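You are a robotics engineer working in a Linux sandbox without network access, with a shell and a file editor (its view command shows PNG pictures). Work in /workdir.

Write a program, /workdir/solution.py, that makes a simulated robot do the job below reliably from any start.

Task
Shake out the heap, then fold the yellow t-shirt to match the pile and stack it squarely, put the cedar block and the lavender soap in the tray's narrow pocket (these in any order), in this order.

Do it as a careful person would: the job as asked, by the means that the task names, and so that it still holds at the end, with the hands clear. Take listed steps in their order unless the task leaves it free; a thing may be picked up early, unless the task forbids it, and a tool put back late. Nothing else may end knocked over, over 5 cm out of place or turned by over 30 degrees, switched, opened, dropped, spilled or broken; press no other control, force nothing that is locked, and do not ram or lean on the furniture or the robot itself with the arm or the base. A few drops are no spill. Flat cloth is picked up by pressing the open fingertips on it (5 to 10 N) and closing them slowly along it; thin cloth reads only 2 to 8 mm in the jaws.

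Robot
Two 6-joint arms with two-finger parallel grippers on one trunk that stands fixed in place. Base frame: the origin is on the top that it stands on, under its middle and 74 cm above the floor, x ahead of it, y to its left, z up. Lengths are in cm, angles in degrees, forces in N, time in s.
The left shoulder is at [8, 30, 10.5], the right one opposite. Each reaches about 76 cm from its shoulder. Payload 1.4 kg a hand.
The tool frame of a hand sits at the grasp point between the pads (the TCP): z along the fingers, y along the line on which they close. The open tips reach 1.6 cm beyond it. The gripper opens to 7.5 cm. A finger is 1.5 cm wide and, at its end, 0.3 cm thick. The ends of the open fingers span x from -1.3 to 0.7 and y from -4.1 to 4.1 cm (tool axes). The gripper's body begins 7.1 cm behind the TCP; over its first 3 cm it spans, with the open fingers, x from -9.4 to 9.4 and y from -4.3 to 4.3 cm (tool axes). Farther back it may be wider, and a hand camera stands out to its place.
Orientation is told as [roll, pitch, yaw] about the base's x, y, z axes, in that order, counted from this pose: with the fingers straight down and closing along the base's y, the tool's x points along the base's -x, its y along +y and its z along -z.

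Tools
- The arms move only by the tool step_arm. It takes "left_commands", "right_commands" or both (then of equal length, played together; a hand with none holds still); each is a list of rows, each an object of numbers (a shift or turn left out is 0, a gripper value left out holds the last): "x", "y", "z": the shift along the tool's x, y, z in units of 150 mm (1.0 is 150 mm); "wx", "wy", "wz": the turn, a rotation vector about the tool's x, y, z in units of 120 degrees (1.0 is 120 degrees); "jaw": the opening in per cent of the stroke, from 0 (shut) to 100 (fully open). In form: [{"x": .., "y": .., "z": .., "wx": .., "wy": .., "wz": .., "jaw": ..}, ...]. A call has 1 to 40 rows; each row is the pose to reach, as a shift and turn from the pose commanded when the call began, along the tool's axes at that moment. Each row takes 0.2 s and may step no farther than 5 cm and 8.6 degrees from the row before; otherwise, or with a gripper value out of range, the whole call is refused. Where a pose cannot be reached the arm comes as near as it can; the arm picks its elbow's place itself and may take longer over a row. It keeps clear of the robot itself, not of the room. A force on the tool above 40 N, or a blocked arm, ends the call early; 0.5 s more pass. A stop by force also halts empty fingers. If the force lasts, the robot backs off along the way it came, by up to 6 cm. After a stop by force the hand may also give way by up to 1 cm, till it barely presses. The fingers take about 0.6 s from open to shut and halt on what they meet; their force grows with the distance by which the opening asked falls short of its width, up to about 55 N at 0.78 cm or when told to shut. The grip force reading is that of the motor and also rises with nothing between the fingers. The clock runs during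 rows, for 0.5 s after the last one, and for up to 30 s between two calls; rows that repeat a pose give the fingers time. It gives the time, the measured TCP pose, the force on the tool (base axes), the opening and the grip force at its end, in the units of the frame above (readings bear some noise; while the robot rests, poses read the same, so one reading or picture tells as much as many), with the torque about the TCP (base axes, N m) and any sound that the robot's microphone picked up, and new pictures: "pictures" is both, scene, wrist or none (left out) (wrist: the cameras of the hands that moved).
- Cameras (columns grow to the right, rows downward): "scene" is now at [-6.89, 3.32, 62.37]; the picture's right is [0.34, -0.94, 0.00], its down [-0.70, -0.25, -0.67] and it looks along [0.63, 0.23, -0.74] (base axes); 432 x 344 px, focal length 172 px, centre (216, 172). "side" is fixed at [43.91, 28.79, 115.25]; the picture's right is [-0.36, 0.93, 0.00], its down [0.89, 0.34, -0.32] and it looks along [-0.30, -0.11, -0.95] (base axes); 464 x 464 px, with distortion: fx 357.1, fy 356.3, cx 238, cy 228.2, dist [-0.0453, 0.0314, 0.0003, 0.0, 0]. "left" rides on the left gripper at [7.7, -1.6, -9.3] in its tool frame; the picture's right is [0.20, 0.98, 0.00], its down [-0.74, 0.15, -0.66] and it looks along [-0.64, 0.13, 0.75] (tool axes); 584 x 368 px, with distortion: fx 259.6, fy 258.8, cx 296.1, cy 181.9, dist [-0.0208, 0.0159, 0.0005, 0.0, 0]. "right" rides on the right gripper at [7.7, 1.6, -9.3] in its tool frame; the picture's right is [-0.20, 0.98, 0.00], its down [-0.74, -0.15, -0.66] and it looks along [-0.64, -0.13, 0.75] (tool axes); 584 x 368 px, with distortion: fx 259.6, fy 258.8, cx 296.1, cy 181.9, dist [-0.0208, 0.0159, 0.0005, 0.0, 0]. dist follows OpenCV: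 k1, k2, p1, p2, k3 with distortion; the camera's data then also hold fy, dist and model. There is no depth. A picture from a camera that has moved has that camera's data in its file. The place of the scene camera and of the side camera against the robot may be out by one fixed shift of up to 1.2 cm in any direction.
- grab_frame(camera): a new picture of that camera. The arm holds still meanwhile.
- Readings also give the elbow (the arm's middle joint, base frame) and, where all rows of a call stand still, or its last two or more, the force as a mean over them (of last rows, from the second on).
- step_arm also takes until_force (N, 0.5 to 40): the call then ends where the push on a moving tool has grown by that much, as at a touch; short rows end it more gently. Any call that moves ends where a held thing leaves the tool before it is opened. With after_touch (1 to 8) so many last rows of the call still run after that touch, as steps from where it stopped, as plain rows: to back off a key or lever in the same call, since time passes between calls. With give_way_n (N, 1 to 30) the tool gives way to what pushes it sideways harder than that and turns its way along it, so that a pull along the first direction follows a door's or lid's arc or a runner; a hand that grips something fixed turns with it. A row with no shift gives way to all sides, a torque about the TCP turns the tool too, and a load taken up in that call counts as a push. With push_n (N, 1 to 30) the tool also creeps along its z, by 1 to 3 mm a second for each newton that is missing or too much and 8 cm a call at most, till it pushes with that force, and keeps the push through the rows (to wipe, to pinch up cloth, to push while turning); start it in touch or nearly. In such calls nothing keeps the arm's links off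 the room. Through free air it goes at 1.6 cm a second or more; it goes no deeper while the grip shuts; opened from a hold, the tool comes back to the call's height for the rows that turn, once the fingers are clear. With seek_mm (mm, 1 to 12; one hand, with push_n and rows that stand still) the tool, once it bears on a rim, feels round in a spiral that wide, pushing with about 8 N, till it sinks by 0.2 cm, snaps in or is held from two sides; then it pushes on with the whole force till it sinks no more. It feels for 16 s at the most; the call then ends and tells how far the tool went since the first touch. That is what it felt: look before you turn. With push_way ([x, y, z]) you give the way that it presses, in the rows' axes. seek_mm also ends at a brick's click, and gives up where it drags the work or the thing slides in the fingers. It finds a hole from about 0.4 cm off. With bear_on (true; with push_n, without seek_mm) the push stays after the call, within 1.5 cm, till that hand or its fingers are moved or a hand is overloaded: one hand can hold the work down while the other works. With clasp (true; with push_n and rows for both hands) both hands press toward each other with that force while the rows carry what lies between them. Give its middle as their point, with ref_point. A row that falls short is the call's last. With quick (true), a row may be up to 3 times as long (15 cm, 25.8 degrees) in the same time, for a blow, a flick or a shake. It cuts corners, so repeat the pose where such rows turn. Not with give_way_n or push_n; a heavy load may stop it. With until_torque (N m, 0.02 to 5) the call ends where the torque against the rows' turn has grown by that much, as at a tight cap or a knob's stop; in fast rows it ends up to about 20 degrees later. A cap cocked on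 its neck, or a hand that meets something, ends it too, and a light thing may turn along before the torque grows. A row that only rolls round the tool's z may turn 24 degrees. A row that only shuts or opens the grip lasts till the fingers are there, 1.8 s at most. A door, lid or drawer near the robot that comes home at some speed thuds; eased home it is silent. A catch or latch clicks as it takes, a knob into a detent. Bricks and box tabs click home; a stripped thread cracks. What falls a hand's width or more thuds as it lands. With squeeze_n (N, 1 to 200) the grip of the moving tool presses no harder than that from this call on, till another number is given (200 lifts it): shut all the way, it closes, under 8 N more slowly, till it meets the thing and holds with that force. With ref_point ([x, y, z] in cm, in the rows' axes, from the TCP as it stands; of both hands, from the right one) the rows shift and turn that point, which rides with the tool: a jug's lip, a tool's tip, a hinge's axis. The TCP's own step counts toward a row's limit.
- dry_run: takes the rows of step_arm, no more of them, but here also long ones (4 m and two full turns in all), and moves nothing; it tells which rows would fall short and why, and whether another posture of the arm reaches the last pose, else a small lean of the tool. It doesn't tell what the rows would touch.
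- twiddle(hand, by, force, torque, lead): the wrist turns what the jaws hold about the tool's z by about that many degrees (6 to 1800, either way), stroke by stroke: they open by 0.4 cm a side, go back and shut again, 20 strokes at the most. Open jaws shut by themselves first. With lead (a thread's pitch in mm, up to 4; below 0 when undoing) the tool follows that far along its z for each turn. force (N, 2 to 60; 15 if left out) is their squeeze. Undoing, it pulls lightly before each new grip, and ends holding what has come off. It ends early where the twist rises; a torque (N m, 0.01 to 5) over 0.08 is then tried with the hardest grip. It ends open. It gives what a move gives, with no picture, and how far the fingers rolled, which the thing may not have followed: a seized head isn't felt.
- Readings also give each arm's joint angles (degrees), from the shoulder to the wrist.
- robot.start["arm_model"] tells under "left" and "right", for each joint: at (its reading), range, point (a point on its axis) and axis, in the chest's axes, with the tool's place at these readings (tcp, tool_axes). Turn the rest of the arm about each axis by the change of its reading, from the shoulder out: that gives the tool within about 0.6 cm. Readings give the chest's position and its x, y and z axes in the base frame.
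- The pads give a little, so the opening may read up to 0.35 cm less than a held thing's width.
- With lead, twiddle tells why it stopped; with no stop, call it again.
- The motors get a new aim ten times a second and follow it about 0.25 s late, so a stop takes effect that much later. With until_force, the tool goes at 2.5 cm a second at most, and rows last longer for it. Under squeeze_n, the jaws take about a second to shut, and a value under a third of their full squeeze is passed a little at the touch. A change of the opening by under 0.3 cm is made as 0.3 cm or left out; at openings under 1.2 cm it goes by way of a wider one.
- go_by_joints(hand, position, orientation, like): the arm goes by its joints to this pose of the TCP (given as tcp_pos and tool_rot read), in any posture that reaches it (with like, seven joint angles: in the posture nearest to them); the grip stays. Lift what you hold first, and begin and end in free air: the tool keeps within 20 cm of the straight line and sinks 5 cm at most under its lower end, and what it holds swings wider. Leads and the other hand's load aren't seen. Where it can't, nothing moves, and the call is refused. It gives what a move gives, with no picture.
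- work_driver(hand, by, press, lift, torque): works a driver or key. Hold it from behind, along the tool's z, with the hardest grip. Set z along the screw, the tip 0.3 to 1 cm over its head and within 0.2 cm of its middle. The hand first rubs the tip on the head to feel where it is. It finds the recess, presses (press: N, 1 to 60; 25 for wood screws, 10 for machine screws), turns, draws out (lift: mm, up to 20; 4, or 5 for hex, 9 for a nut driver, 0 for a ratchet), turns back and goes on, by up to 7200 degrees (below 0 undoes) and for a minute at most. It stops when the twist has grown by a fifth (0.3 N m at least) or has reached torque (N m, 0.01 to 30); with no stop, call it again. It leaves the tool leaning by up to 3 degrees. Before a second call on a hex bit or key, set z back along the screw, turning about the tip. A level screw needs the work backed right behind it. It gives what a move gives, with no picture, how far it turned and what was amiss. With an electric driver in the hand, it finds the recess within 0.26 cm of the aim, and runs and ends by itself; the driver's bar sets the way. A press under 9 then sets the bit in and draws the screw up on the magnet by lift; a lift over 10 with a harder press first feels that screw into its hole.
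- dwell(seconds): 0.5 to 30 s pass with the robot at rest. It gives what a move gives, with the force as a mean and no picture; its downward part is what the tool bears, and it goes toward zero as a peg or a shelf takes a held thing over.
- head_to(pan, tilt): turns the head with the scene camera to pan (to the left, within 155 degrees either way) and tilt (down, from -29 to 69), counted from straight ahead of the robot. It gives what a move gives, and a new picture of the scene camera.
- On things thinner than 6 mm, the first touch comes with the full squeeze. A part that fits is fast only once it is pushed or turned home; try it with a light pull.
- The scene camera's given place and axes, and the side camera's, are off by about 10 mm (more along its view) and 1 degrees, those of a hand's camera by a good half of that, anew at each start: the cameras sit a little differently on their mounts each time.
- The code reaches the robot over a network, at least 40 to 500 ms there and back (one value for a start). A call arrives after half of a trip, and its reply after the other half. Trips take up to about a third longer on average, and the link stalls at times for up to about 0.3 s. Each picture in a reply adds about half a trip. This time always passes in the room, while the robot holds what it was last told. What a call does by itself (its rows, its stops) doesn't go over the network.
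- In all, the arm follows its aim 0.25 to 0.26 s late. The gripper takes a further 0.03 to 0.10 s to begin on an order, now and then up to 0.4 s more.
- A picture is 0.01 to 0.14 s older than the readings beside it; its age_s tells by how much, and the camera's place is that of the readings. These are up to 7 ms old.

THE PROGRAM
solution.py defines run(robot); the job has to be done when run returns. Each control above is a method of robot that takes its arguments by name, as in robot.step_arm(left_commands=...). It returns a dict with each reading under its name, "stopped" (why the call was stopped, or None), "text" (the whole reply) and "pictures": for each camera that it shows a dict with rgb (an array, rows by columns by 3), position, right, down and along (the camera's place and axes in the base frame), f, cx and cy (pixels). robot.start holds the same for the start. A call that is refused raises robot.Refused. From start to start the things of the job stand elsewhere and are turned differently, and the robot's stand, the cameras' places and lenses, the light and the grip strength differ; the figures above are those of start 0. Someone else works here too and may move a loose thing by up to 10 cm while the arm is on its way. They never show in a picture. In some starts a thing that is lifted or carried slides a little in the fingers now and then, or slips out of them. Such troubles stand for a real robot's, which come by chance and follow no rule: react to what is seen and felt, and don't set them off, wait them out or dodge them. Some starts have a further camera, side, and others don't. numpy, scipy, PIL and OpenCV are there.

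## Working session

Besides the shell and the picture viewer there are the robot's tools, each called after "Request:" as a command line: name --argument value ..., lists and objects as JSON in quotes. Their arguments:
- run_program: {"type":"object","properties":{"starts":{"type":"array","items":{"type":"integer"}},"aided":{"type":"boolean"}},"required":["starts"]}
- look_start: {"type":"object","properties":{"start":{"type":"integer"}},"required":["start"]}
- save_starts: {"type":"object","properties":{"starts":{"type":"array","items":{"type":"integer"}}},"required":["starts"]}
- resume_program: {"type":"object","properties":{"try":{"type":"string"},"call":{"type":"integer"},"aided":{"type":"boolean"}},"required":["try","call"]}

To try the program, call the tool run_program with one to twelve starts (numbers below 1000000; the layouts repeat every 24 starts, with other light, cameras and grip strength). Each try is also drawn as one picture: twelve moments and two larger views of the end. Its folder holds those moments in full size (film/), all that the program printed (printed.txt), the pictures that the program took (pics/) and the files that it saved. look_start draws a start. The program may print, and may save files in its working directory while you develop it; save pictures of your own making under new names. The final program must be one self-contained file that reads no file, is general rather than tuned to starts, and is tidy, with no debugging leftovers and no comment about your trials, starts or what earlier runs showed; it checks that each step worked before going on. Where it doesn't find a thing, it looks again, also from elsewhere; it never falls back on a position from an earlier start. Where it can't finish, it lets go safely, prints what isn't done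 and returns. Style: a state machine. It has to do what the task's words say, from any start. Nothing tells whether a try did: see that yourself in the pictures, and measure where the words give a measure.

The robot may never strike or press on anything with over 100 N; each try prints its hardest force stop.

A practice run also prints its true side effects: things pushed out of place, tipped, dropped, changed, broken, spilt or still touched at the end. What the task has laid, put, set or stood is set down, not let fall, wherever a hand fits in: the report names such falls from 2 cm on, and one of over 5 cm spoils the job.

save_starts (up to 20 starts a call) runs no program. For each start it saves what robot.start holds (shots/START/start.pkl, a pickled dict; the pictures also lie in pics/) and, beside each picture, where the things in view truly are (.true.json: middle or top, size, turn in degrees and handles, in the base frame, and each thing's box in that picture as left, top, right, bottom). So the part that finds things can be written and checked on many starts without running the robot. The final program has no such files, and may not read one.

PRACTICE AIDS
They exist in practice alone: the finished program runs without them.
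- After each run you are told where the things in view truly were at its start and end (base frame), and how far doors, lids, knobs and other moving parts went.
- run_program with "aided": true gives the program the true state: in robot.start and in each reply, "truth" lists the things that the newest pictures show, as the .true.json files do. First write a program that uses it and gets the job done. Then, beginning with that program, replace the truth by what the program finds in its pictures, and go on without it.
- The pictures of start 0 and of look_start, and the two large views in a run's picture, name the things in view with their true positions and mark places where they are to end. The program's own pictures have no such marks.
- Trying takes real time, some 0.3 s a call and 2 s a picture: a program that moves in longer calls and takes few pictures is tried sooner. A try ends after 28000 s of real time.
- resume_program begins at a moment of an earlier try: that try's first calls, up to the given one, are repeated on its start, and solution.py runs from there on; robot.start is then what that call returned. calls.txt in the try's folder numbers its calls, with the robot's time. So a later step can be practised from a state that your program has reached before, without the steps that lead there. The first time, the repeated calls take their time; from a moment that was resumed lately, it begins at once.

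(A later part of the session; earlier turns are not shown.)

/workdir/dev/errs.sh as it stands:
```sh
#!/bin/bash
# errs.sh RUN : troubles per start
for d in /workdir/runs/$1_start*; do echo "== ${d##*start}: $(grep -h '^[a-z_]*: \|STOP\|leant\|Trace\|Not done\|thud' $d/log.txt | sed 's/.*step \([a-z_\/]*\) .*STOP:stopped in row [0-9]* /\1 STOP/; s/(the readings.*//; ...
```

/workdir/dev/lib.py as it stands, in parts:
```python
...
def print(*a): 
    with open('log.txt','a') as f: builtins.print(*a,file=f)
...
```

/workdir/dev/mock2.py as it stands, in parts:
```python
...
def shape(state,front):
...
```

Request:
run_program --starts '[432,434,436,438,441,445,457,459,461,463,467,475]' --aided true

```text
start 432: the program ran to its end; ended at 445 s after 168 calls; force stops 0; side effects: none; picture: runs/046_start432/film.png
truly, at the start (base frame, cm): yellow t-shirt middle [27.8, 14.9, 3.2], its own corners (two of the hem, then the upper outer ends) [[35.7, 15.4, 0.1], [28.5, 14.5, 0.1], [22.8, 24.7, 0.1], [33.3, 7.2, 0.1]], the middle of its top edge [19.4, 17.1, 0.5], 20% lying open; cedar block middle [36.3, -16.6, 1.0], turned 81.0 degrees; tray's narrow pocket top [16.3, 63.0, 0.4], turned 90.0 degrees; lavender soap middle [28.9, -13.7, 1.0], turned 62.0 degrees; folded t-shirt middle [33.9, 63.2, 3.6], turned 91.0 degrees; folded t-shirt middle [33.1, 63.1, 1.5], turned 89.0 degrees; drawer tray middle [30.5, 63.0, 1.3], turned 90.0 degrees
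truly, at the end (base frame, cm): yellow t-shirt middle [37.1, 62.4, 6.0], its own corners (two of the hem, then the upper outer ends) [[27.8, 60.8, 5.3], [28.8, 72.3, 6.3], [36.5, 56.8, 5.7], [33.1, 67.8, 6.4]], the middle of its top edge [25.9, 64.0, 4.8], 27% lying open; cedar block middle [17.7, 68.1, 1.5], turned 86.0 degrees; tray's narrow pocket top [17.8, 64.5, 0.4], turned 87.0 degrees; lavender soap middle [17.2, 60.5, 1.5], turned 86.0 degrees

start 434: the program ran to its end; ended at 385 s after 215 calls; force stops 1, the hardest at 40 N; side effects: none; picture: runs/046_start434/film.png
truly, at the start (base frame, cm): yellow t-shirt middle [13.9, 5.1, 3.2], its own corners (two of the hem, then the upper outer ends) [[21.8, 5.5, 0.1], [14.6, 4.7, 0.1], [9.0, 15.0, 0.1], [19.3, -2.7, 0.1]], the middle of its top edge [5.5, 7.4, 0.5], 20% lying open; cedar block middle [23.2, -14.5, 1.0], turned 89.0 degrees; tray's narrow pocket top [1.3, 63.0, 0.4], turned 90.0 degrees; lavender soap middle [13.6, -18.6, 1.0], turned 63.0 degrees; folded t-shirt middle [18.9, 63.2, 3.6], turned 91.0 degrees; folded t-shirt middle [18.1, 63.1, 1.5], turned 89.0 degrees; drawer tray middle [15.5, 63.0, 1.3], turned 90.0 degrees
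truly, at the end (base frame, cm): yellow t-shirt middle [23.4, -4.5, 0.9], its own corners (two of the hem, then the upper outer ends) [[21.3, 16.0, 0.6], [25.1, 14.6, 2.9], [35.4, -3.6, 0.2], [28.1, -16.6, 0.9]], the middle of its top edge [25.9, -24.1, 0.2], 46% lying open; cedar block middle [0.3, 66.6, 1.5], turned 89.0 degrees; tray's narrow pocket top [1.3, 63.0, 0.4], turned 90.0 degrees; lavender soap middle [0.7, 58.9, 1.5], turned -86.0 degrees

start 436: the program ran to its end; ended at 414 s after 177 calls; force stops 0; side effects: none; picture: runs/046_start436/film.png
truly, at the start (base frame, cm): yellow t-shirt middle [24.5, 0.6, 3.2], its own corners (two of the hem, then the upper outer ends) [[31.5, 4.3, 0.1], [25.3, 0.6, 0.1], [15.9, 7.5, 0.1], [32.7, -4.1, 0.1]], the middle of its top edge [16.0, -0.8, 0.5], 21% lying open; cedar block middle [32.2, -18.3, 1.0], turned 82.0 degrees; tray's narrow pocket top [9.9, 58.2, 0.4], turned 90.0 degrees; lavender soap middle [24.0, -23.9, 1.0], turned 102.0 degrees; folded t-shirt middle [27.5, 58.3, 3.6], turned 90.0 degrees; folded t-shirt middle [26.7, 58.2, 1.5], turned 89.0 degrees; drawer tray middle [24.1, 58.1, 1.3], turned 90.0 degrees
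truly, at the end (base frame, cm): yellow t-shirt middle [29.7, 57.2, 5.9], its own corners (two of the hem, then the upper outer ends) [[21.5, 57.2, 5.7], [22.7, 61.7, 5.7], [26.2, 53.2, 5.7], [24.2, 63.4, 6.5]], the middle of its top edge [17.7, 58.1, 4.8], 29% lying open; cedar block middle [10.3, 61.7, 1.5], turned 87.0 degrees; tray's narrow pocket top [10.7, 57.9, 0.4], turned 89.0 degrees; lavender soap middle [10.2, 54.2, 1.5], turned -92.0 degrees

start 438: the program ran to its end; ended at 403 s after 194 calls; force stops 0; side effects: none; picture: runs/046_start438/film.png
truly, at the start (base frame, cm): yellow t-shirt middle [14.8, 3.4, 3.2], its own corners (two of the hem, then the upper outer ends) [[22.7, 3.4, 0.1], [15.4, 3.0, 0.1], [10.3, 13.5, 0.1], [19.9, -4.6, 0.1]], the middle of its top edge [6.5, 6.1, 0.5], 20% lying open; cedar block middle [26.1, -18.9, 1.0], turned 100.0 degrees; tray's narrow pocket top [8.4, 58.7, 0.4], turned 91.0 degrees; lavender soap middle [18.1, -24.0, 1.0], turned 90.0 degrees; folded t-shirt middle [26.0, 59.1, 3.6], turned 91.0 degrees; folded t-shirt middle [25.2, 58.9, 1.5], turned 90.0 degrees; drawer tray middle [22.6, 58.9, 1.3], turned 91.0 degrees
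truly, at the end (base frame, cm): yellow t-shirt middle [27.6, 59.1, 6.0], its own corners (two of the hem, then the upper outer ends) [[19.9, 58.5, 5.5], [21.2, 66.3, 5.5], [26.8, 61.8, 5.1], [21.4, 64.3, 6.5]], the middle of its top edge [15.4, 59.8, 4.7], 28% lying open; cedar block middle [9.2, 62.4, 1.5], turned -92.0 degrees; tray's narrow pocket top [9.2, 58.7, 0.4], turned 89.0 degrees; lavender soap middle [8.7, 54.7, 1.5], turned 90.0 degrees

start 441: the program ran to its end; ended at 398 s after 169 calls; force stops 0; side effects: none; picture: runs/046_start441/film.png
truly, at the start (base frame, cm): yellow t-shirt middle [33.5, 8.4, 3.2], its own corners (two of the hem, then the upper outer ends) [[41.4, 7.8, 0.1], [34.1, 8.0, 0.1], [29.9, 18.8, 0.1], [37.9, 0.1, 0.1]], the middle of its top edge [25.5, 11.8, 0.5], 21% lying open; cedar block middle [39.7, -13.0, 1.0], turned 90.0 degrees; tray's narrow pocket top [16.3, 63.0, 0.4], turned 90.0 degrees; lavender soap middle [27.1, -13.1, 1.0], turned 85.0 degrees; folded t-shirt middle [33.9, 63.2, 3.6], turned 91.0 degrees; folded t-shirt middle [33.1, 63.1, 1.5], turned 89.0 degrees; drawer tray middle [30.5, 63.0, 1.3], turned 90.0 degrees
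truly, at the end (base frame, cm): yellow t-shirt middle [37.6, 62.8, 6.0], its own corners (two of the hem, then the upper outer ends) [[32.0, 60.6, 5.2], [28.7, 71.1, 5.6], [37.5, 59.6, 6.7], [32.4, 68.2, 6.8]], the middle of its top edge [26.2, 65.5, 4.8], 28% lying open; cedar block middle [17.6, 67.1, 1.5], turned 88.0 degrees; tray's narrow pocket top [17.7, 63.7, 0.4], turned 88.0 degrees; lavender soap middle [17.3, 59.6, 1.5], turned 88.0 degrees

start 445: the program ran to its end; ended at 404 s after 188 calls; force stops 1, the hardest at 40 N; side effects: none; picture: runs/046_start445/film.png
truly, at the start (base frame, cm): yellow t-shirt middle [30.5, -0.4, 3.2], its own corners (two of the hem, then the upper outer ends) [[37.9, 2.6, 0.1], [31.3, -0.5, 0.1], [22.6, 7.4, 0.1], [38.2, -5.9, 0.1]], the middle of its top edge [21.9, -1.0, 0.5], 21% lying open; cedar block middle [37.9, -25.5, 1.0], turned 116.0 degrees; tray's narrow pocket top [16.3, 53.0, 0.4], turned 90.0 degrees; lavender soap middle [28.1, -23.2, 1.0], turned 97.0 degrees; folded t-shirt middle [33.9, 53.2, 3.6], turned 91.0 degrees; folded t-shirt middle [33.1, 53.1, 1.5], turned 89.0 degrees; drawer tray middle [30.5, 53.0, 1.3], turned 90.0 degrees
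truly, at the end (base frame, cm): yellow t-shirt middle [35.5, 53.0, 6.0], its own corners (two of the hem, then the upper outer ends) [[27.1, 54.3, 5.3], [28.4, 60.7, 5.4], [32.7, 48.7, 5.5], [31.8, 57.2, 5.9]], the middle of its top edge [23.7, 54.3, 4.8], 27% lying open; cedar block middle [16.3, 57.0, 1.5], turned -92.0 degrees; tray's narrow pocket top [16.9, 53.4, 0.4], turned 88.0 degrees; lavender soap middle [16.0, 49.4, 1.5], turned -90.0 degrees

start 457: the program ran to its end; ended at 369 s after 176 calls; force stops 0; side effects: none; picture: runs/046_start457/film.png
truly, at the start (base frame, cm): yellow t-shirt middle [36.9, 11.7, 3.2], its own corners (two of the hem, then the upper outer ends) [[44.7, 10.2, 0.1], [37.5, 11.2, 0.1], [34.5, 22.4, 0.1], [40.4, 2.9, 0.1]], the middle of its top edge [29.3, 15.9, 0.5], 20% lying open; cedar block middle [36.6, -17.8, 1.0], turned 92.0 degrees; tray's narrow pocket top [16.3, 63.0, 0.4], turned 90.0 degrees; lavender soap middle [26.5, -16.6, 1.0], turned 67.0 degrees; folded t-shirt middle [33.9, 63.2, 3.6], turned 91.0 degrees; folded t-shirt middle [33.1, 63.1, 1.5], turned 89.0 degrees; drawer tray middle [30.5, 63.0, 1.3], turned 90.0 degrees
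truly, at the end (base frame, cm): yellow t-shirt middle [36.4, 62.8, 5.9], its own corners (two of the hem, then the upper outer ends) [[28.0, 61.0, 5.3], [29.0, 74.2, 4.8], [35.5, 57.3, 5.8], [33.2, 68.5, 5.9]], the middle of its top edge [24.9, 66.3, 4.8], 29% lying open; cedar block middle [17.8, 67.4, 1.5], turned 87.0 degrees; tray's narrow pocket top [17.5, 63.5, 0.4], turned 87.0 degrees; lavender soap middle [17.0, 59.5, 1.5], turned 88.0 degrees

start 459: the program ran to its end; ended at 420 s after 177 calls; force stops 0; side effects: none; picture: runs/046_start459/film.png
truly, at the start (base frame, cm): yellow t-shirt middle [37.3, 10.1, 3.2], its own corners (two of the hem, then the upper outer ends) [[45.1, 11.1, 0.1], [38.0, 9.7, 0.1], [31.6, 19.5, 0.1], [43.3, 2.8, 0.1]], the middle of its top edge [28.7, 11.7, 0.5], 20% lying open; cedar block middle [38.6, -17.5, 1.0], turned 89.0 degrees; tray's narrow pocket top [13.2, 63.1, 0.4], turned 92.0 degrees; lavender soap middle [28.6, -15.5, 1.0], turned 103.0 degrees; folded t-shirt middle [30.7, 64.0, 3.6], turned 93.0 degrees; folded t-shirt middle [29.7, 63.7, 1.5], turned 91.0 degrees; drawer tray middle [27.4, 63.6, 1.3], turned 92.0 degrees
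truly, at the end (base frame, cm): yellow t-shirt middle [33.2, 64.4, 6.0], its own corners (two of the hem, then the upper outer ends) [[26.1, 63.0, 5.2], [25.4, 73.0, 5.4], [30.7, 60.7, 6.2], [28.1, 68.4, 6.1]], the middle of its top edge [21.6, 65.8, 4.8], 28% lying open; cedar block middle [14.1, 67.4, 1.5], turned 90.0 degrees; tray's narrow pocket top [14.1, 63.6, 0.4], turned 90.0 degrees; lavender soap middle [13.7, 59.5, 1.5], turned -91.0 degrees

start 461: the program ran to its end; ended at 370 s after 177 calls; force stops 0; side effects: none; picture: runs/046_start461/film.png
truly, at the start (base frame, cm): yellow t-shirt middle [22.5, 1.1, 3.2], its own corners (two of the hem, then the upper outer ends) [[30.4, 0.5, 0.1], [23.1, 0.7, 0.1], [18.8, 11.5, 0.1], [26.9, -7.2, 0.1]], the middle of its top edge [14.5, 4.4, 0.5], 21% lying open; cedar block middle [33.6, -22.3, 1.0], turned 118.0 degrees; tray's narrow pocket top [10.7, 58.2, 0.4], turned 91.0 degrees; lavender soap middle [22.1, -19.7, 1.0], turned 118.0 degrees; folded t-shirt middle [28.3, 58.6, 3.6], turned 91.0 degrees; folded t-shirt middle [27.5, 58.4, 1.5], turned 90.0 degrees; drawer tray middle [24.9, 58.4, 1.3], turned 91.0 degrees
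truly, at the end (base frame, cm): yellow t-shirt middle [30.8, 58.7, 6.1], its own corners (two of the hem, then the upper outer ends) [[23.3, 55.4, 5.2], [23.6, 67.0, 5.4], [29.7, 55.0, 5.9], [25.9, 64.7, 6.1]], the middle of its top edge [19.1, 61.3, 4.8], 27% lying open; cedar block middle [12.2, 62.9, 1.5], turned -91.0 degrees; tray's narrow pocket top [12.3, 58.9, 0.4], turned 88.0 degrees; lavender soap middle [11.6, 55.0, 1.5], turned -92.0 degrees

start 463: the program ran to its end; ended at 433 s after 202 calls; force stops 0; side effects: none; picture: runs/046_start463/film.png
truly, at the start (base frame, cm): yellow t-shirt middle [19.6, 3.9, 3.2], its own corners (two of the hem, then the upper outer ends) [[27.5, 3.1, 0.1], [20.3, 3.5, 0.1], [16.4, 14.5, 0.1], [23.8, -4.6, 0.1]], the middle of its top edge [11.8, 7.6, 0.5], 21% lying open; cedar block middle [34.1, -22.0, 1.0], turned 88.0 degrees; tray's narrow pocket top [11.3, 58.0, 0.4], turned 90.0 degrees; lavender soap middle [20.8, -22.2, 1.0], turned 81.0 degrees; folded t-shirt middle [28.9, 58.2, 3.6], turned 91.0 degrees; folded t-shirt middle [28.1, 58.1, 1.5], turned 89.0 degrees; drawer tray middle [25.5, 58.0, 1.3], turned 90.0 degrees
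truly, at the end (base frame, cm): yellow t-shirt middle [31.3, 58.0, 5.9], its own corners (two of the hem, then the upper outer ends) [[25.7, 56.0, 5.2], [24.5, 67.4, 5.2], [28.3, 54.2, 6.3], [26.1, 63.7, 6.3]], the middle of its top edge [18.8, 60.2, 4.5], 29% lying open; cedar block middle [12.9, 62.8, 1.5], turned 85.0 degrees; tray's narrow pocket top [12.7, 58.9, 0.4], turned 87.0 degrees; lavender soap middle [12.3, 55.1, 1.5], turned 85.0 degrees

start 467: the program ran to its end; ended at 368 s after 180 calls; force stops 0; side effects: none; picture: runs/046_start467/film.png
truly, at the start (base frame, cm): yellow t-shirt middle [34.6, -2.6, 3.2], its own corners (two of the hem, then the upper outer ends) [[42.2, -0.5, 0.1], [35.3, -2.8, 0.1], [27.7, 6.0, 0.1], [41.6, -8.9, 0.1]], the middle of its top edge [25.9, -2.1, 0.5], 20% lying open; cedar block middle [37.1, -24.0, 1.0], turned 81.0 degrees; tray's narrow pocket top [16.5, 53.6, 0.4], turned 90.0 degrees; lavender soap middle [29.6, -27.1, 1.0], turned 92.0 degrees; folded t-shirt middle [34.0, 54.0, 3.6], turned 91.0 degrees; folded t-shirt middle [33.3, 53.8, 1.5], turned 90.0 degrees; drawer tray middle [30.7, 53.7, 1.3], turned 90.0 degrees
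truly, at the end (base frame, cm): yellow t-shirt middle [35.5, 53.7, 6.0], its own corners (two of the hem, then the upper outer ends) [[27.4, 51.9, 5.2], [28.2, 61.2, 5.3], [32.9, 48.6, 6.1], [30.2, 60.8, 6.2]], the middle of its top edge [23.2, 56.6, 4.5], 27% lying open; cedar block middle [17.1, 57.1, 1.5], turned 89.0 degrees; tray's narrow pocket top [17.2, 53.3, 0.4], turned 90.0 degrees; lavender soap middle [16.8, 49.5, 1.5], turned -90.0 degrees

start 475: the program ran to its end; ended at 489 s after 226 calls; force stops 0; side effects: none; picture: runs/046_start475/film.png
truly, at the start (base frame, cm): yellow t-shirt middle [18.6, 9.1, 3.2], its own corners (two of the hem, then the upper outer ends) [[26.3, 11.1, 0.1], [19.3, 8.9, 0.1], [11.8, 17.8, 0.1], [25.5, 2.7, 0.1]], the middle of its top edge [9.9, 9.7, 0.5], 21% lying open; cedar block middle [22.8, -15.7, 1.0], turned 73.0 degrees; tray's narrow pocket top [1.3, 63.0, 0.4], turned 90.0 degrees; lavender soap middle [14.6, -17.6, 1.0], turned 84.0 degrees; folded t-shirt middle [18.9, 63.2, 3.6], turned 91.0 degrees; folded t-shirt middle [18.1, 63.1, 1.5], turned 89.0 degrees; drawer tray middle [15.5, 63.0, 1.3], turned 90.0 degrees
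truly, at the end (base frame, cm): yellow t-shirt middle [21.7, 63.6, 5.7], its own corners (two of the hem, then the upper outer ends) [[13.1, 62.0, 5.4], [15.0, 70.1, 5.3], [17.1, 62.7, 5.8], [16.6, 67.6, 6.4]], the middle of its top edge [9.7, 64.7, 4.8], 30% lying open; cedar block middle [2.2, 68.7, 1.5], turned 85.0 degrees; tray's narrow pocket top [2.7, 64.8, 0.4], turned 87.0 degrees; lavender soap middle [1.6, 60.9, 1.5], turned 87.0 degrees
```

```bash
cd /workdir/dev; ./errs.sh 046; rm -f ../out/a.png; python3 final.py 046 432 436 438 441 445 457 459 461 463 467 475; for s in 432 436 438 441 445 457 459 461 463 467 475; do echo $s $(grep "take_fold/pinch" ../runs/046_start$s/log.txt | grep -o " o[0-9.]* g[0-9]*" | tr -d '\n'); done
```

```text
== 432: 
== 434: clear_area: the fingers missed the block|fold_far: the fingers caught too little cloth|3 draw_out: the fingers caught too little cloth|draw_out/drag/pinch STOP(right hand): the force on the tool passed its limit at 40 N |draw_out: the fingers caught too little cloth|Not done: the shirt is not in its place.|
== 436: clear_area: the fingers missed the block|
== 438: draw_in: the fingers caught too little cloth|fold_far: the fingers caught too little cloth|
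== 441: 
== 445: take_hem/pinch STOP(left hand): the force on the tool passed its limit at 40 N |take_hem: the fingers caught too little cloth|draw_up: the fingers caught too little cloth|
== 457: draw_out: the fingers caught too little cloth|
== 459: hand_over: the fingers missed the soap|
== 461: hand_over: the fingers missed the block|
== 463: draw_in: the fingers caught too little cloth|2 stack: the fingers caught too little cloth|
== 467: clear_area: the fingers missed the block|take_left_sleeve: the fingers caught too little cloth|
== 475: 2 draw_up: the fingers caught too little cloth|
432 collar-1.1 fold+0.5 R+1.8 L+0.0 22.4x20.8 f0.86 tray [33.  62.2] -3.5 was [30.5, 63.0] 0.0
436 collar-0.4 fold-0.0 R+0.0 L+0.2 22.5x19.1 f0.94 tray [25.6 57.3] -1.0 was [24.1, 58.1] 0.0
438 collar+0.2 fold-0.1 R-0.8 L+0.4 23.0x18.5 f0.94 tray [22.5 58.1] -1.0 was [22.6, 58.9] 1.0
441 collar-1.2 fold+0.5 R+0.7 L+0.6 22.2x20.3 f0.89 tray [30.6 62.1] -1.5 was [30.5, 63.0] 0.0
445 collar+0.2 fold+0.4 R-0.8 L+0.6 23.5x18.7 f0.89 tray [31.3 52. ] -2.0 was [30.5, 53.0] 0.0
457 collar+0.3 fold+0.2 R+0.3 L+1.3 23.4x20.5 f0.86 tray [31.6 62.8] -2.5 was [30.5, 63.0] 0.0
459 collar-0.1 fold+0.1 R-1.2 L+1.5 22.9x19.2 f0.88 tray [28.4 63.5] -0.5 was [27.4, 63.6] 2.0
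461 collar+0.5 fold-0.2 R-0.9 L+0.7 23.2x18.7 f0.88 tray [26.6 58.1] -2.0 was [24.9, 58.4] 1.0
463 collar+0.2 fold-0.2 R-0.6 L+1.0 23.0x19.2 f0.92 tray [26.1 57.4] -3.5 was [25.5, 58.0] 0.0
467 collar+0.7 fold+0.3 R-0.8 L+0.9 23.9x19.0 f0.85 tray [31.7 53. ] 0.0 was [30.7, 53.7] 0.0
475 collar-0.7 fold+0.5 R+0.4 L+0.8 22.7x20.2 f0.92 tray [16.3 62.6] -4.0 was [15.5, 63.0] 0.0
432 o0.43 g7 o0.46 g55 o0.42 g6 o0.43 g55 o0.48 g55
436 o0.53 g55 o0.51 g55 o0.53 g55 o0.46 g55
438 o0.54 g56 o0.39 g56 o0.51 g56 o0.42 g56
441 o0.59 g59 o0.66 g19 o0.63 g17 o0.56 g59 o0.84 g9 o0.53 g55
445 o0.51 g58 o0.2 g58 o3.71 g0 o3.71 g0 o0.51 g58 o0.34 g58 o0.51 g57 o0.34 g58
457 o0.6 g51 o0.34 g51 o0.62 g52 o0.34 g52
459 o0.55 g54 o0.48 g54 o0.55 g52 o0.48 g53
461 o0.55 g57 o0.32 g57 o0.55 g57 o0.36 g57
463 o0.59 g51 o0.38 g51 o0.57 g51 o0.19 g51 o3.67 g0 o3.7 g0 o0.57 g51 o0.19 g51 o3.67 g0 o3.67 g0 o0.54 g51 o0.38 g51
467 o0.59 g51 o0.43 g50 o0.65 g51 o0.34 g51
475 o3.69 g0 o3.66 g0 o3.69 g0 o3.66 g0 o3.69 g0 o3.66 g0 o3.69 g0 o3.66 g0 o3.69 g0 o3.66 g0 o3.69 g0 o3.66 g0 o3.69 g0 o3.66 g0 o3.69 g0 o3.66 g0 o3.69 g0 o3.66 g0 o3.69 g0 o3.66 g0 o3.69 g0 o3.66 g0 o3.69 g0 o3.63 g0 o3.69 g0 o3.63 g0 o0.62 g39 o0.5 g52 o0.62 g39 o0.5 g52 o0.62 g39 o0.5 g52 o0.62 g39 o0.5 g52 o0.62 g40 o0.5 g52 o0.62 g39 o0.5 g52 o0.59 g52 o0.43 g52
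```

View /workdir/out/a.png

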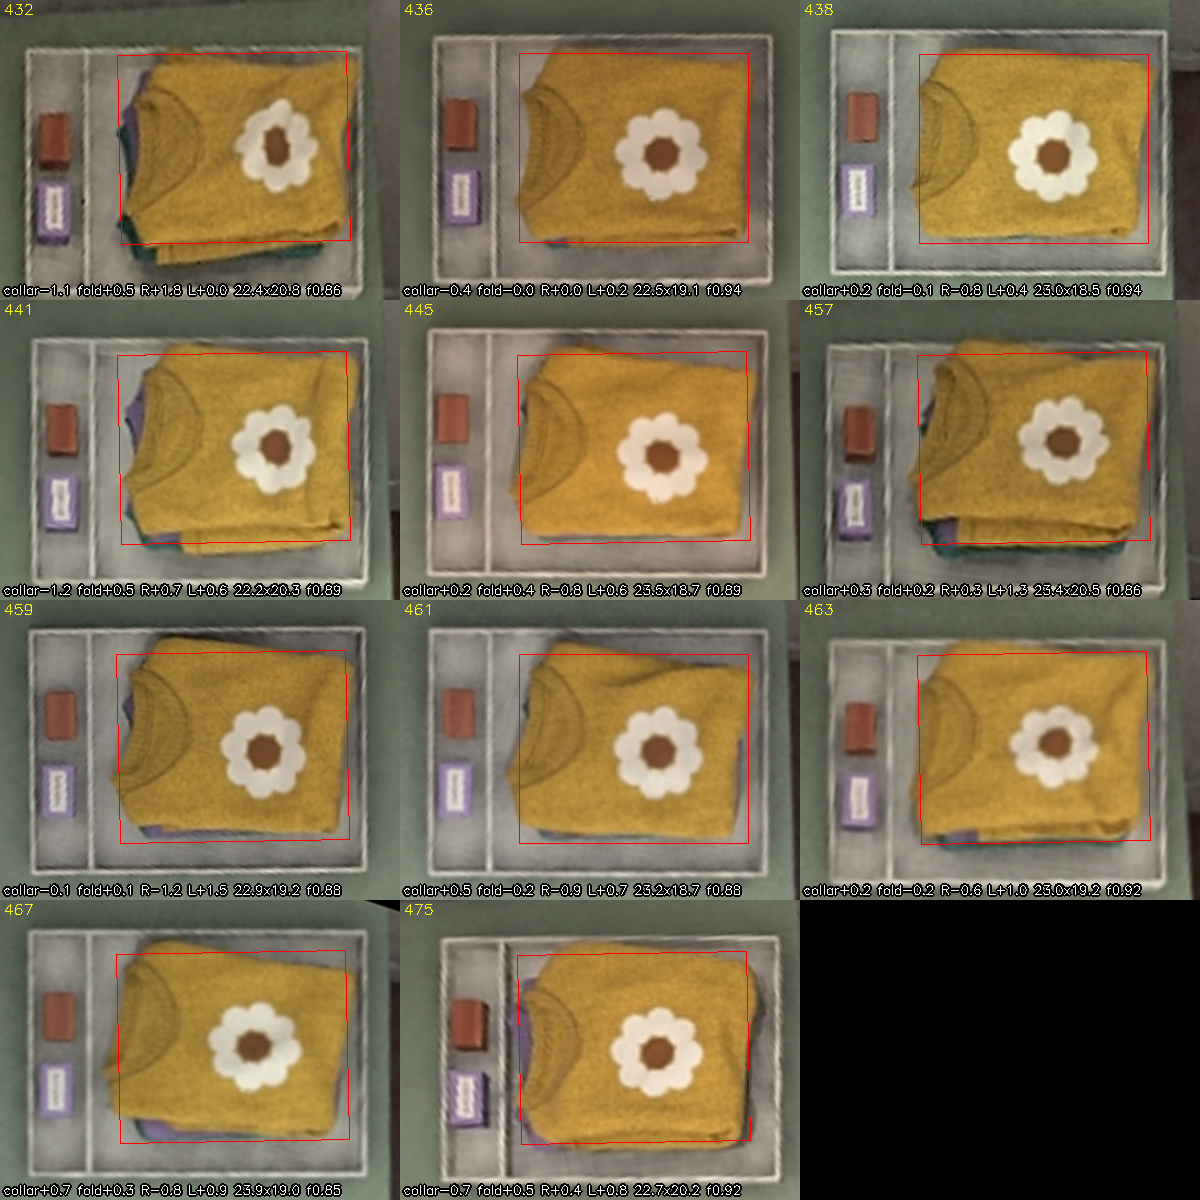

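```bash
cd /workdir/dev; cat states.py | head -30; grep -n "^spread\|^far\|^drag\|caught\|^corner\|^tip\|STOP" ../runs/046_start434/log.txt | cut -c1-220; rm -f ../out/a.png; S=5 X=0,45 Y=-30,28 N=5 python3 plans.py take_left_sleeve,shake_out,take_hem,spread,fold_near,draw_in,fold_far:0,fold_far:1,fold_far:2,fold_far:3,fold_far:4,draw_out:0,draw_out:1,draw_out:2,draw_out:-1 046_434
```

```text
"""states.py RUN state[:k],state.. starts... -> out/a.png ; side picture after the k-th (default last) scene picture of a state. env S (scale), X, Y (ranges), Z, T (transpose), N"""
import sys,glob,re,os
from cam import *
run,names=sys.argv[1],sys.argv[2].split(',');E=os.environ.get;S=float(E('S',4.6));X=eval(E('X','4,54'));Y=eval(E('Y','-30,28'))
def pics(s):
    d=glob.glob(f'/workdir/runs/{run}_start{s}')[0]; F=sorted(glob.glob(d+'/pics/*_side.png'))[1:]; out=[]; last=None
    for l in open(d+'/log.txt'):
        m=re.match(r'\[\d+\] \w+ (\S+)',l)
        if m: last=m[1]
        if l.startswith('   shirt') and len(out)<len(F): out.append((last,F[len(out)]))
    return out
rows=[]
for s in sys.argv[3:]:
    P=pics(s); row=[]
    for n in names:
        n,_,k=n.partition(':'); c=[f for st,f in P if st.split('/')[0]==n and 'far_view' not in st and not st.endswith('/look')]
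        try: f=c[int(k or -1)]
        except IndexError: f=None
        a=ortho(load(f),xr=X,yr=Y,s=S,gridl=False,z=float(E('Z',0))) if f else np.zeros((10,10,3),np.uint8)
        if f: cv2.putText(a,f'{s} {n} {f.split("/")[-1][:3]}',(3,14),0,.45,(0,255,255),1)
        row.append(a)
    rows.append(row)
L=sum(rows,[]) ; n=int(E('N',0)) or len(names)
cv2.imwrite('/workdir/out/a.png',grid(L,n))
52:tip [ 8.23144501 14.85670145] 75.28618669165797 108.9114518912891
74:corner [ 36.85225223 -13.29538847] -49.91717483727135 [ 35.75763191 -11.99469391   0.7        -94.91717484  30.
80:spread 12.0 37.5 38.0 818.4375
84:drag {'left': array([17.93227354, 19.9317048 ,  0.7       ,  6.17844528,  0.        ,
95:far left [31.53764489 18.23626174] 2.719991673925243
96:far right [ 37.66990634 -19.05392047] 7.695858471934628
100:fold_far: the fingers caught too little cloth
110:far left [31.76900568 18.02515594] 2.350456361793057
111:far right [ 37.65664781 -19.77694345] 6.05036761471294
116:far left [32.53281294 18.29677862] 2.667946838761914
121:far left [28.15447754 18.18766123] -2.047100654911379
122:far right [37.73563635 -6.24099856] 5.320001381969938
127:far left [29.20050962 15.56190159] -1.9149264763414955
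128:far right [33.96087574 -4.52471181] 0.5124176488464158
129:drag {'left': array([27.22926653, 14.70235624,  0.7       ,  7.71450044,  0.        ,
136:draw_out: the fingers caught too little cloth
146:drag {'left': array([27.23327097, 14.70756502,  0.7       ,  8.18834612,  0.        ,
153:draw_out: the fingers caught too little cloth
163:drag {'left': array([27.41235879, 14.44503842,  0.7       ,  7.91667581,  0.        ,
170:draw_out: the fingers caught too little cloth
180:drag {'left': array([27.80793188, 14.16526191,  0.7       ,  5.77841526,  0.        ,
185:[150] step draw_out/drag/pinch t=276.4 real=1866 STOP:stopped in row 13 (right hand): the force on the tool passed its limit at 40 N (the readings are from after the stop); the commanded pose is now the measured one 
188:draw_out: the fingers caught too little cloth
```

View /workdir/out/a.png

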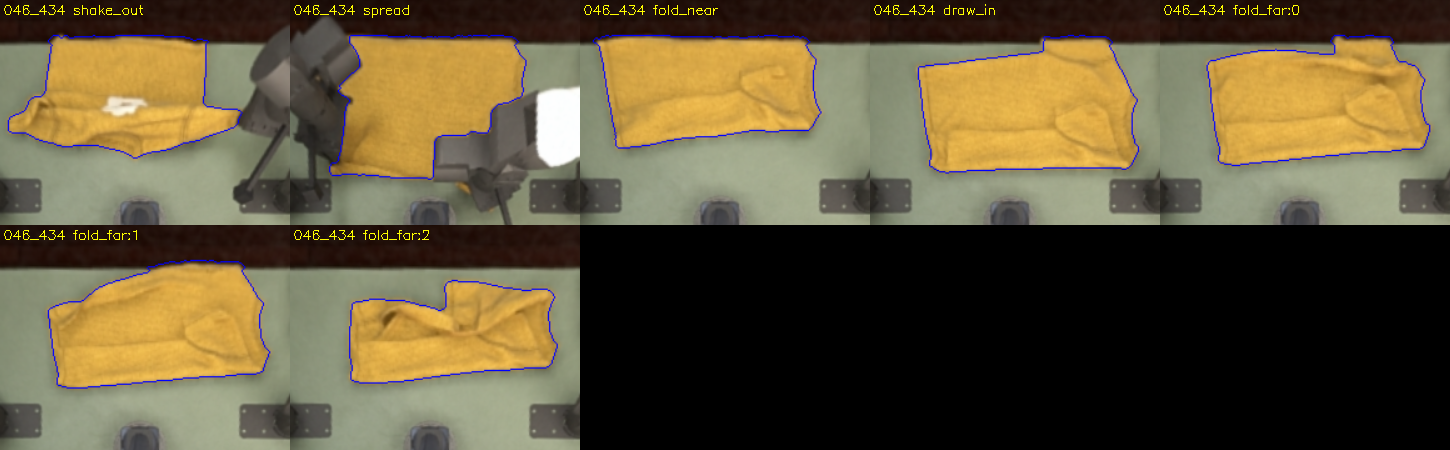

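```bash
cd /workdir/dev; sed -n 76,128p ../runs/046_start434/log.txt | cut -c1-250; ls -d ../runs/04*_start* | python3 -c "
import sys
for l in sys.stdin:
    n=int(l.split('start')[-1])
    if n%24 in(2,19,6): print(l.strip().split('/')[-1],n%24,end='; ')"
```

```text
[77] step take_hem/pinch t=124.7 real=607 | l [35.7,-11.3,2.0] [-5,-31,-90] F[1,0,4] o0.22 g55
[78] step spread/carry t=129.0 real=652 | l [40.5,19.0,27.9] [-7,-28,-4] F[-5,0,-5] o0.22 g55 | r [41.1,-11.6,36.1] [-34,-31,80] F[-1,-1,-4] o0.2 g55
[79] step spread/carry t=133.7 real=712 | l [12.2,18.8,2.9] [-1,0,-5] F[3,0,2] o0.22 g55 | r [3.4,-12.3,2.6] [0,0,25] F[2,2,0] o0.2 g55
   shirt [[[12.7,18.5,0.7],[36.3,24.5,1.2],[38.2,-7.1,-13.4],[4.6,-11.1,0.2]],'neck',[27.7,-18.8,0.2],'open',0.81,'top',3.2]
spread 12.0 37.5 38.0 818.4375
[81] step fold_near/follow/carry t=137.9 real=763 | l [21.3,19.2,2.8] [-3,20,-4] F[-2,-1,0] o0.22 g55 | r [30.4,-11.4,3.5] [8,17,24] F[0,1,2] o0.2 g55
[82] step fold_near/let_go/aside t=141.4 real=785 | l [23.9,41.6,14.4] [-1,1,6] F[0,-1,-1] o3.01 g0 | r [24.7,-41.6,14.5] [0,0,-1] F[1,1,1] o2.99 g0
   shirt [[[22.1,21.0,0.6],[36.0,24.5,1.2],[37.8,-7.0,-13.7],[30.5,-11.4,0.9]],'neck',[28.2,-19.0,0.2],'open',0.58,'top',3.1]
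drag {'left': array([17.93227354, 19.9317048 ,  0.7       ,  6.17844528,  0.        ,
       -6.        ]), 'right': array([ 22.1299139 , -18.84409067,   0.7       ,   6.17844528,
         0.        ,   6.        ])} {'left': array([13.5, 14.7,  2.6,  0. ,  0. ,  0. ]), 'right': array([ 13.5      , -24.3023397,   2.6      ,   0.       ,   0.       ,
         0.       ])}
[84] step draw_in/drag/pinch t=151.0 real=963 | l [18.4,19.3,2.0] [-8,0,12] F[0,2,13] o0.42 g55 | r [22.2,-18.2,1.9] [8,0,6] F[1,0,11] o0.35 g13
[85] step draw_in/drag/pinch t=152.6 real=1009 | r [21.8,-18.6,2.6] [7,0,6] F[1,0,0] o0.33 g11
   gap 24.1 row 4 own -1.0 row 4 of 6
[86] step draw_in/drag/carry t=154.5 real=1040 | l [13.4,14.9,2.6] [-1,0,6] F[1,2,1] o0.4 g55 | r [14.0,-23.6,2.9] [2,-1,0] F[2,1,1] o0.33 g11
   gap 24.1 row 7 own -1.0 row 1 of 13
[87] step draw_in/drag/let_go/aside t=162.6 real=1119 | l [24.2,41.6,14.8] [0,0,6] F[-2,-1,-2] o2.99 g0 | r [24.7,-41.3,14.6] [0,0,-1] F[-2,2,-2] o3.01 g0
   shirt [[[17.2,15.8,1.3],[31.3,18.7,1.0],[39.0,-14.3,-6.2],[22.9,-17.4,0.9]],'neck',[20.0,-24.7,0.2],'open',0.68,'top',3.1]
far left [31.53764489 18.23626174] 2.719991673925243
far right [ 37.66990634 -19.05392047] 7.695858471934628
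[89] step fold_far/pinch t=172.3 real=1203 | l [30.2,17.8,1.7] [-6,1,-82] F[2,-1,9] o0.22 g55 | r [35.0,-18.1,1.5] [4,0,91] F[1,0,6] o0.26 g10
[90] step fold_far/pinch t=174.0 real=1225 | r [34.3,-18.4,2.1] [6,1,91] F[-2,0,-1] o0.24 g9
[91] step fold_far/pinch t=176.8 real=1253 | l [30.2,17.8,8.1] [-6,1,-82] F[0,0,-2] o4.03 g0 | r [34.3,-18.4,7.9] [6,1,91] F[1,1,-2] o3.96 g0
fold_far: the fingers caught too little cloth
[92] step recover t=178.8 real=1260 | l [30.3,17.8,8.2] [-6,1,-82] F[0,1,-1] o6.53 g0 | r [34.3,-18.3,8.0] [6,1,91] F[0,1,-1] o6.45 g0
[93] step recover/retreat t=179.7 real=1261 | l [30.4,17.7,10.3] [-6,1,-82] F[-1,0,-2] o6.53 g0 | r [34.4,-18.3,10.2] [6,1,91] F[0,-1,-2] o6.45 g0
[94] step recover/retreat t=180.9 real=1262 | r [34.3,-27.7,10.6] [6,0,91] F[3,1,1] o6.45 g0
[95] step recover/retreat t=182.7 real=1264 | r [24.4,-41.4,14.4] [1,0,0] F[-1,2,-2] o6.45 g0
[96] go_b recover/retreat t=183.5 real=1266 | r [24.3,-41.4,14.4] [1,0,0] F[-1,1,-2] o6.45 g0
[97] step recover/retreat t=184.7 real=1267 | l [30.8,27.1,10.8] [-6,0,-82] F[3,-2,1] o6.53 g0
[98] step recover/retreat t=186.4 real=1269 | l [24.2,41.8,14.7] [0,-1,5] F[0,0,0] o6.53 g0
[99] go_b recover/retreat t=187.2 real=1270 | l [24.2,41.7,14.7] [0,0,5] F[-2,0,-1] o6.53 g0
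   shirt [[[18.4,16.4,0.7],[32.3,18.6,0.2],[37.9,-14.2,-7.4],[24.7,-17.1,0.9]],'neck',[22.0,-24.5,0.2],'open',0.67,'top',2.9]
far left [31.76900568 18.02515594] 2.350456361793057
far right [ 37.65664781 -19.77694345] 6.05036761471294
[102] step fold_far/pinch t=192.5 real=1311 | l [30.4,17.5,1.7] [-6,0,-80] F[1,0,9] o0.24 g55 | r [35.1,-18.8,1.5] [4,0,92] F[1,3,8] o0.29 g55
[103] step fold_far/follow/carry t=194.6 real=1343 | l [27.8,17.2,2.4] [19,0,-82] F[2,-1,0] o0.24 g56 | r [28.9,-19.2,2.5] [-19,0,94] F[2,1,0] o0.29 g55
[104] step fold_far/let_go/aside t=198.2 real=1371 | l [24.1,41.7,14.7] [1,0,6] F[-2,-2,-2] o3.04 g0 | r [24.2,-41.6,14.7] [0,0,0] F[-2,1,-2] o2.97 g0
   shirt [[[19.0,16.1,0.7],[32.4,18.8,1.3],[38.2,-16.9,-3.3],[26.6,-17.2,0.9]],'neck',[24.3,-24.7,0.2],'open',0.63,'top',3.4]
far left [32.53281294 18.29677862] 2.667946838761914
[106] step fold_far/pinch t=203.4 real=1406 | l [31.1,17.6,1.7] [-6,0,-78] F[-1,0,9] o0.24 g54
[107] step fold_far/follow/carry t=205.6 real=1431 | l [24.7,16.8,2.7] [19,0,-80] F[2,-1,0] o0.24 g55
[108] step fold_far/let_go/aside t=209.5 real=1461 | l [24.3,42.0,14.7] [0,0,6] F[-2,-1,-2] o3.04 g0
   shirt [[[19.4,16.4,0.7],[24.6,16.6,1.6],[37.5,-11.7,-9.5],[26.7,-16.9,0.9]],'neck',[24.4,-24.4,0.2],'open',0.61,'top',3.1]
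far left [28.15447754 18.18766123] -2.047100654911379
far right [37.73563635 -6.24099856] 5.320001381969938
[110] step fold_far/pinch t=215.6 real=1515 | r [34.7,-6.9,1.7] [5,0,94] F[-2,0,6] o0.31 g55
[111] step fold_far/follow/carry t=218.3 real=1552 | r [21.6,-8.4,2.6] [-20,0,95] F[1,1,1] o0.31 g55
[112] step fold_far/let_go/aside t=222.1 real=1588 | r [24.2,-41.7,14.8] [0,0,-1] F[-3,2,-2] o3.01 g0
   shirt [[[20.5,15.4,0.6],[25.3,14.6,1.1],[34.3,-4.1,0.4],[27.8,-16.7,1.0]],'neck',[25.8,-24.2,0.2],'open',0.45,'top',4.9]
far left [29.20050962 15.56190159] -1.9149264763414955
far right [33.96087574 -4.52471181] 0.5124176488464158
040_start290 2; 040_start294 6; 040_start307 19; 041_start338 2; 041_start342 6; 041_start379 19; 042_start2 2; 044_start386 2; 044_start427 19; 046_start434 2; 046_start438 6; 046_start475 19; 
```

```bash
cd /workdir/dev; rm -f ../out/a.png; for r in 041:338 041:379 044:427 046:434 046:475; do S=4.6 X=2,44 Y=-30,28 N=6 python3 states.py ${r%:*} spread,fold_near,draw_in,fold_far:0,fold_far:1,draw_out ${r#*:}; mv ../out/a.png ../out/r_${r#*:}.png; done; python3 -c "
import cv2,numpy as np
L=[cv2.imread('/workdir/out/r_%d.png'%n) for n in (338,379,427,434,475)]
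w=max(a.shape[1] for a in L)
cv2.imwrite('/workdir/out/a.png',np.vstack([np.pad(a,((0,0),(0,w-a.shape[1]),(0,0))) for a in L]))"; grep -h "/pinch" ../runs/04[0146]_start*/log.txt | grep -o "o0\.[0-3][0-9]* g[0-9]\b\|o0\.[0-3][0-9]* g1[0-9]\b" | sort | uniq -c | tr '\n' ';'
```

```text
      2 o0.0 g0;      1 o0.18 g16;      1 o0.2 g16;      1 o0.21 g10;      2 o0.21 g12;      1 o0.21 g9;      2 o0.22 g13;      1 o0.22 g19;      1 o0.23 g6;      2 o0.24 g13;      1 o0.24 g14;      1 o0.24 g15;      1 o0.24 g9;      1 o0.25 g13;      1 o0.26 g10;      1 o0.26 g12;      1 o0.26 g7;      1 o0.27 g10;      1 o0.27 g11;      1 o0.27 g15;      1 o0.27 g5;      2 o0.27 g6;      1 o0.28 g12;      1 o0.28 g13;      2 o0.28 g18;      1 o0.28 g7;      1 o0.29 g15;      1 o0.29 g16;      1 o0.29 g6;      1 o0.29 g8;      2 o0.3 g15;      1 o0.3 g6;      1 o0.3 g7;      1 o0.3 g8;      1 o0.31 g10;      1 o0.31 g14;      1 o0.31 g15;      1 o0.31 g16;      1 o0.31 g9;      1 o0.32 g12;      1 o0.32 g13;      1 o0.32 g16;      2 o0.32 g17;      1 o0.32 g7;      1 o0.32 g8;      1 o0.32 g9;      1 o0.33 g11;      1 o0.33 g16;      1 o0.33 g8;      2 o0.34 g10;      1 o0.34 g11;      1 o0.34 g12;      1 o0.34 g17;      1 o0.34 g19;      1 o0.35 g11;      1 o0.35 g12;      1 o0.35 g13;      1 o0.35 g16;      2 o0.35 g18;      2 o0.35 g19;      1 o0.36 g10;      1 o0.36 g14;      1 o0.36 g15;      2 o0.36 g16;      2 o0.36 g17;      1 o0.37 g12;      1 o0.37 g13;      1 o0.37 g16;      1 o0.37 g17;      1 o0.38 g13;      1 o0.38 g14;      1 o0.39 g13;      1 o0.39 g17;
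```

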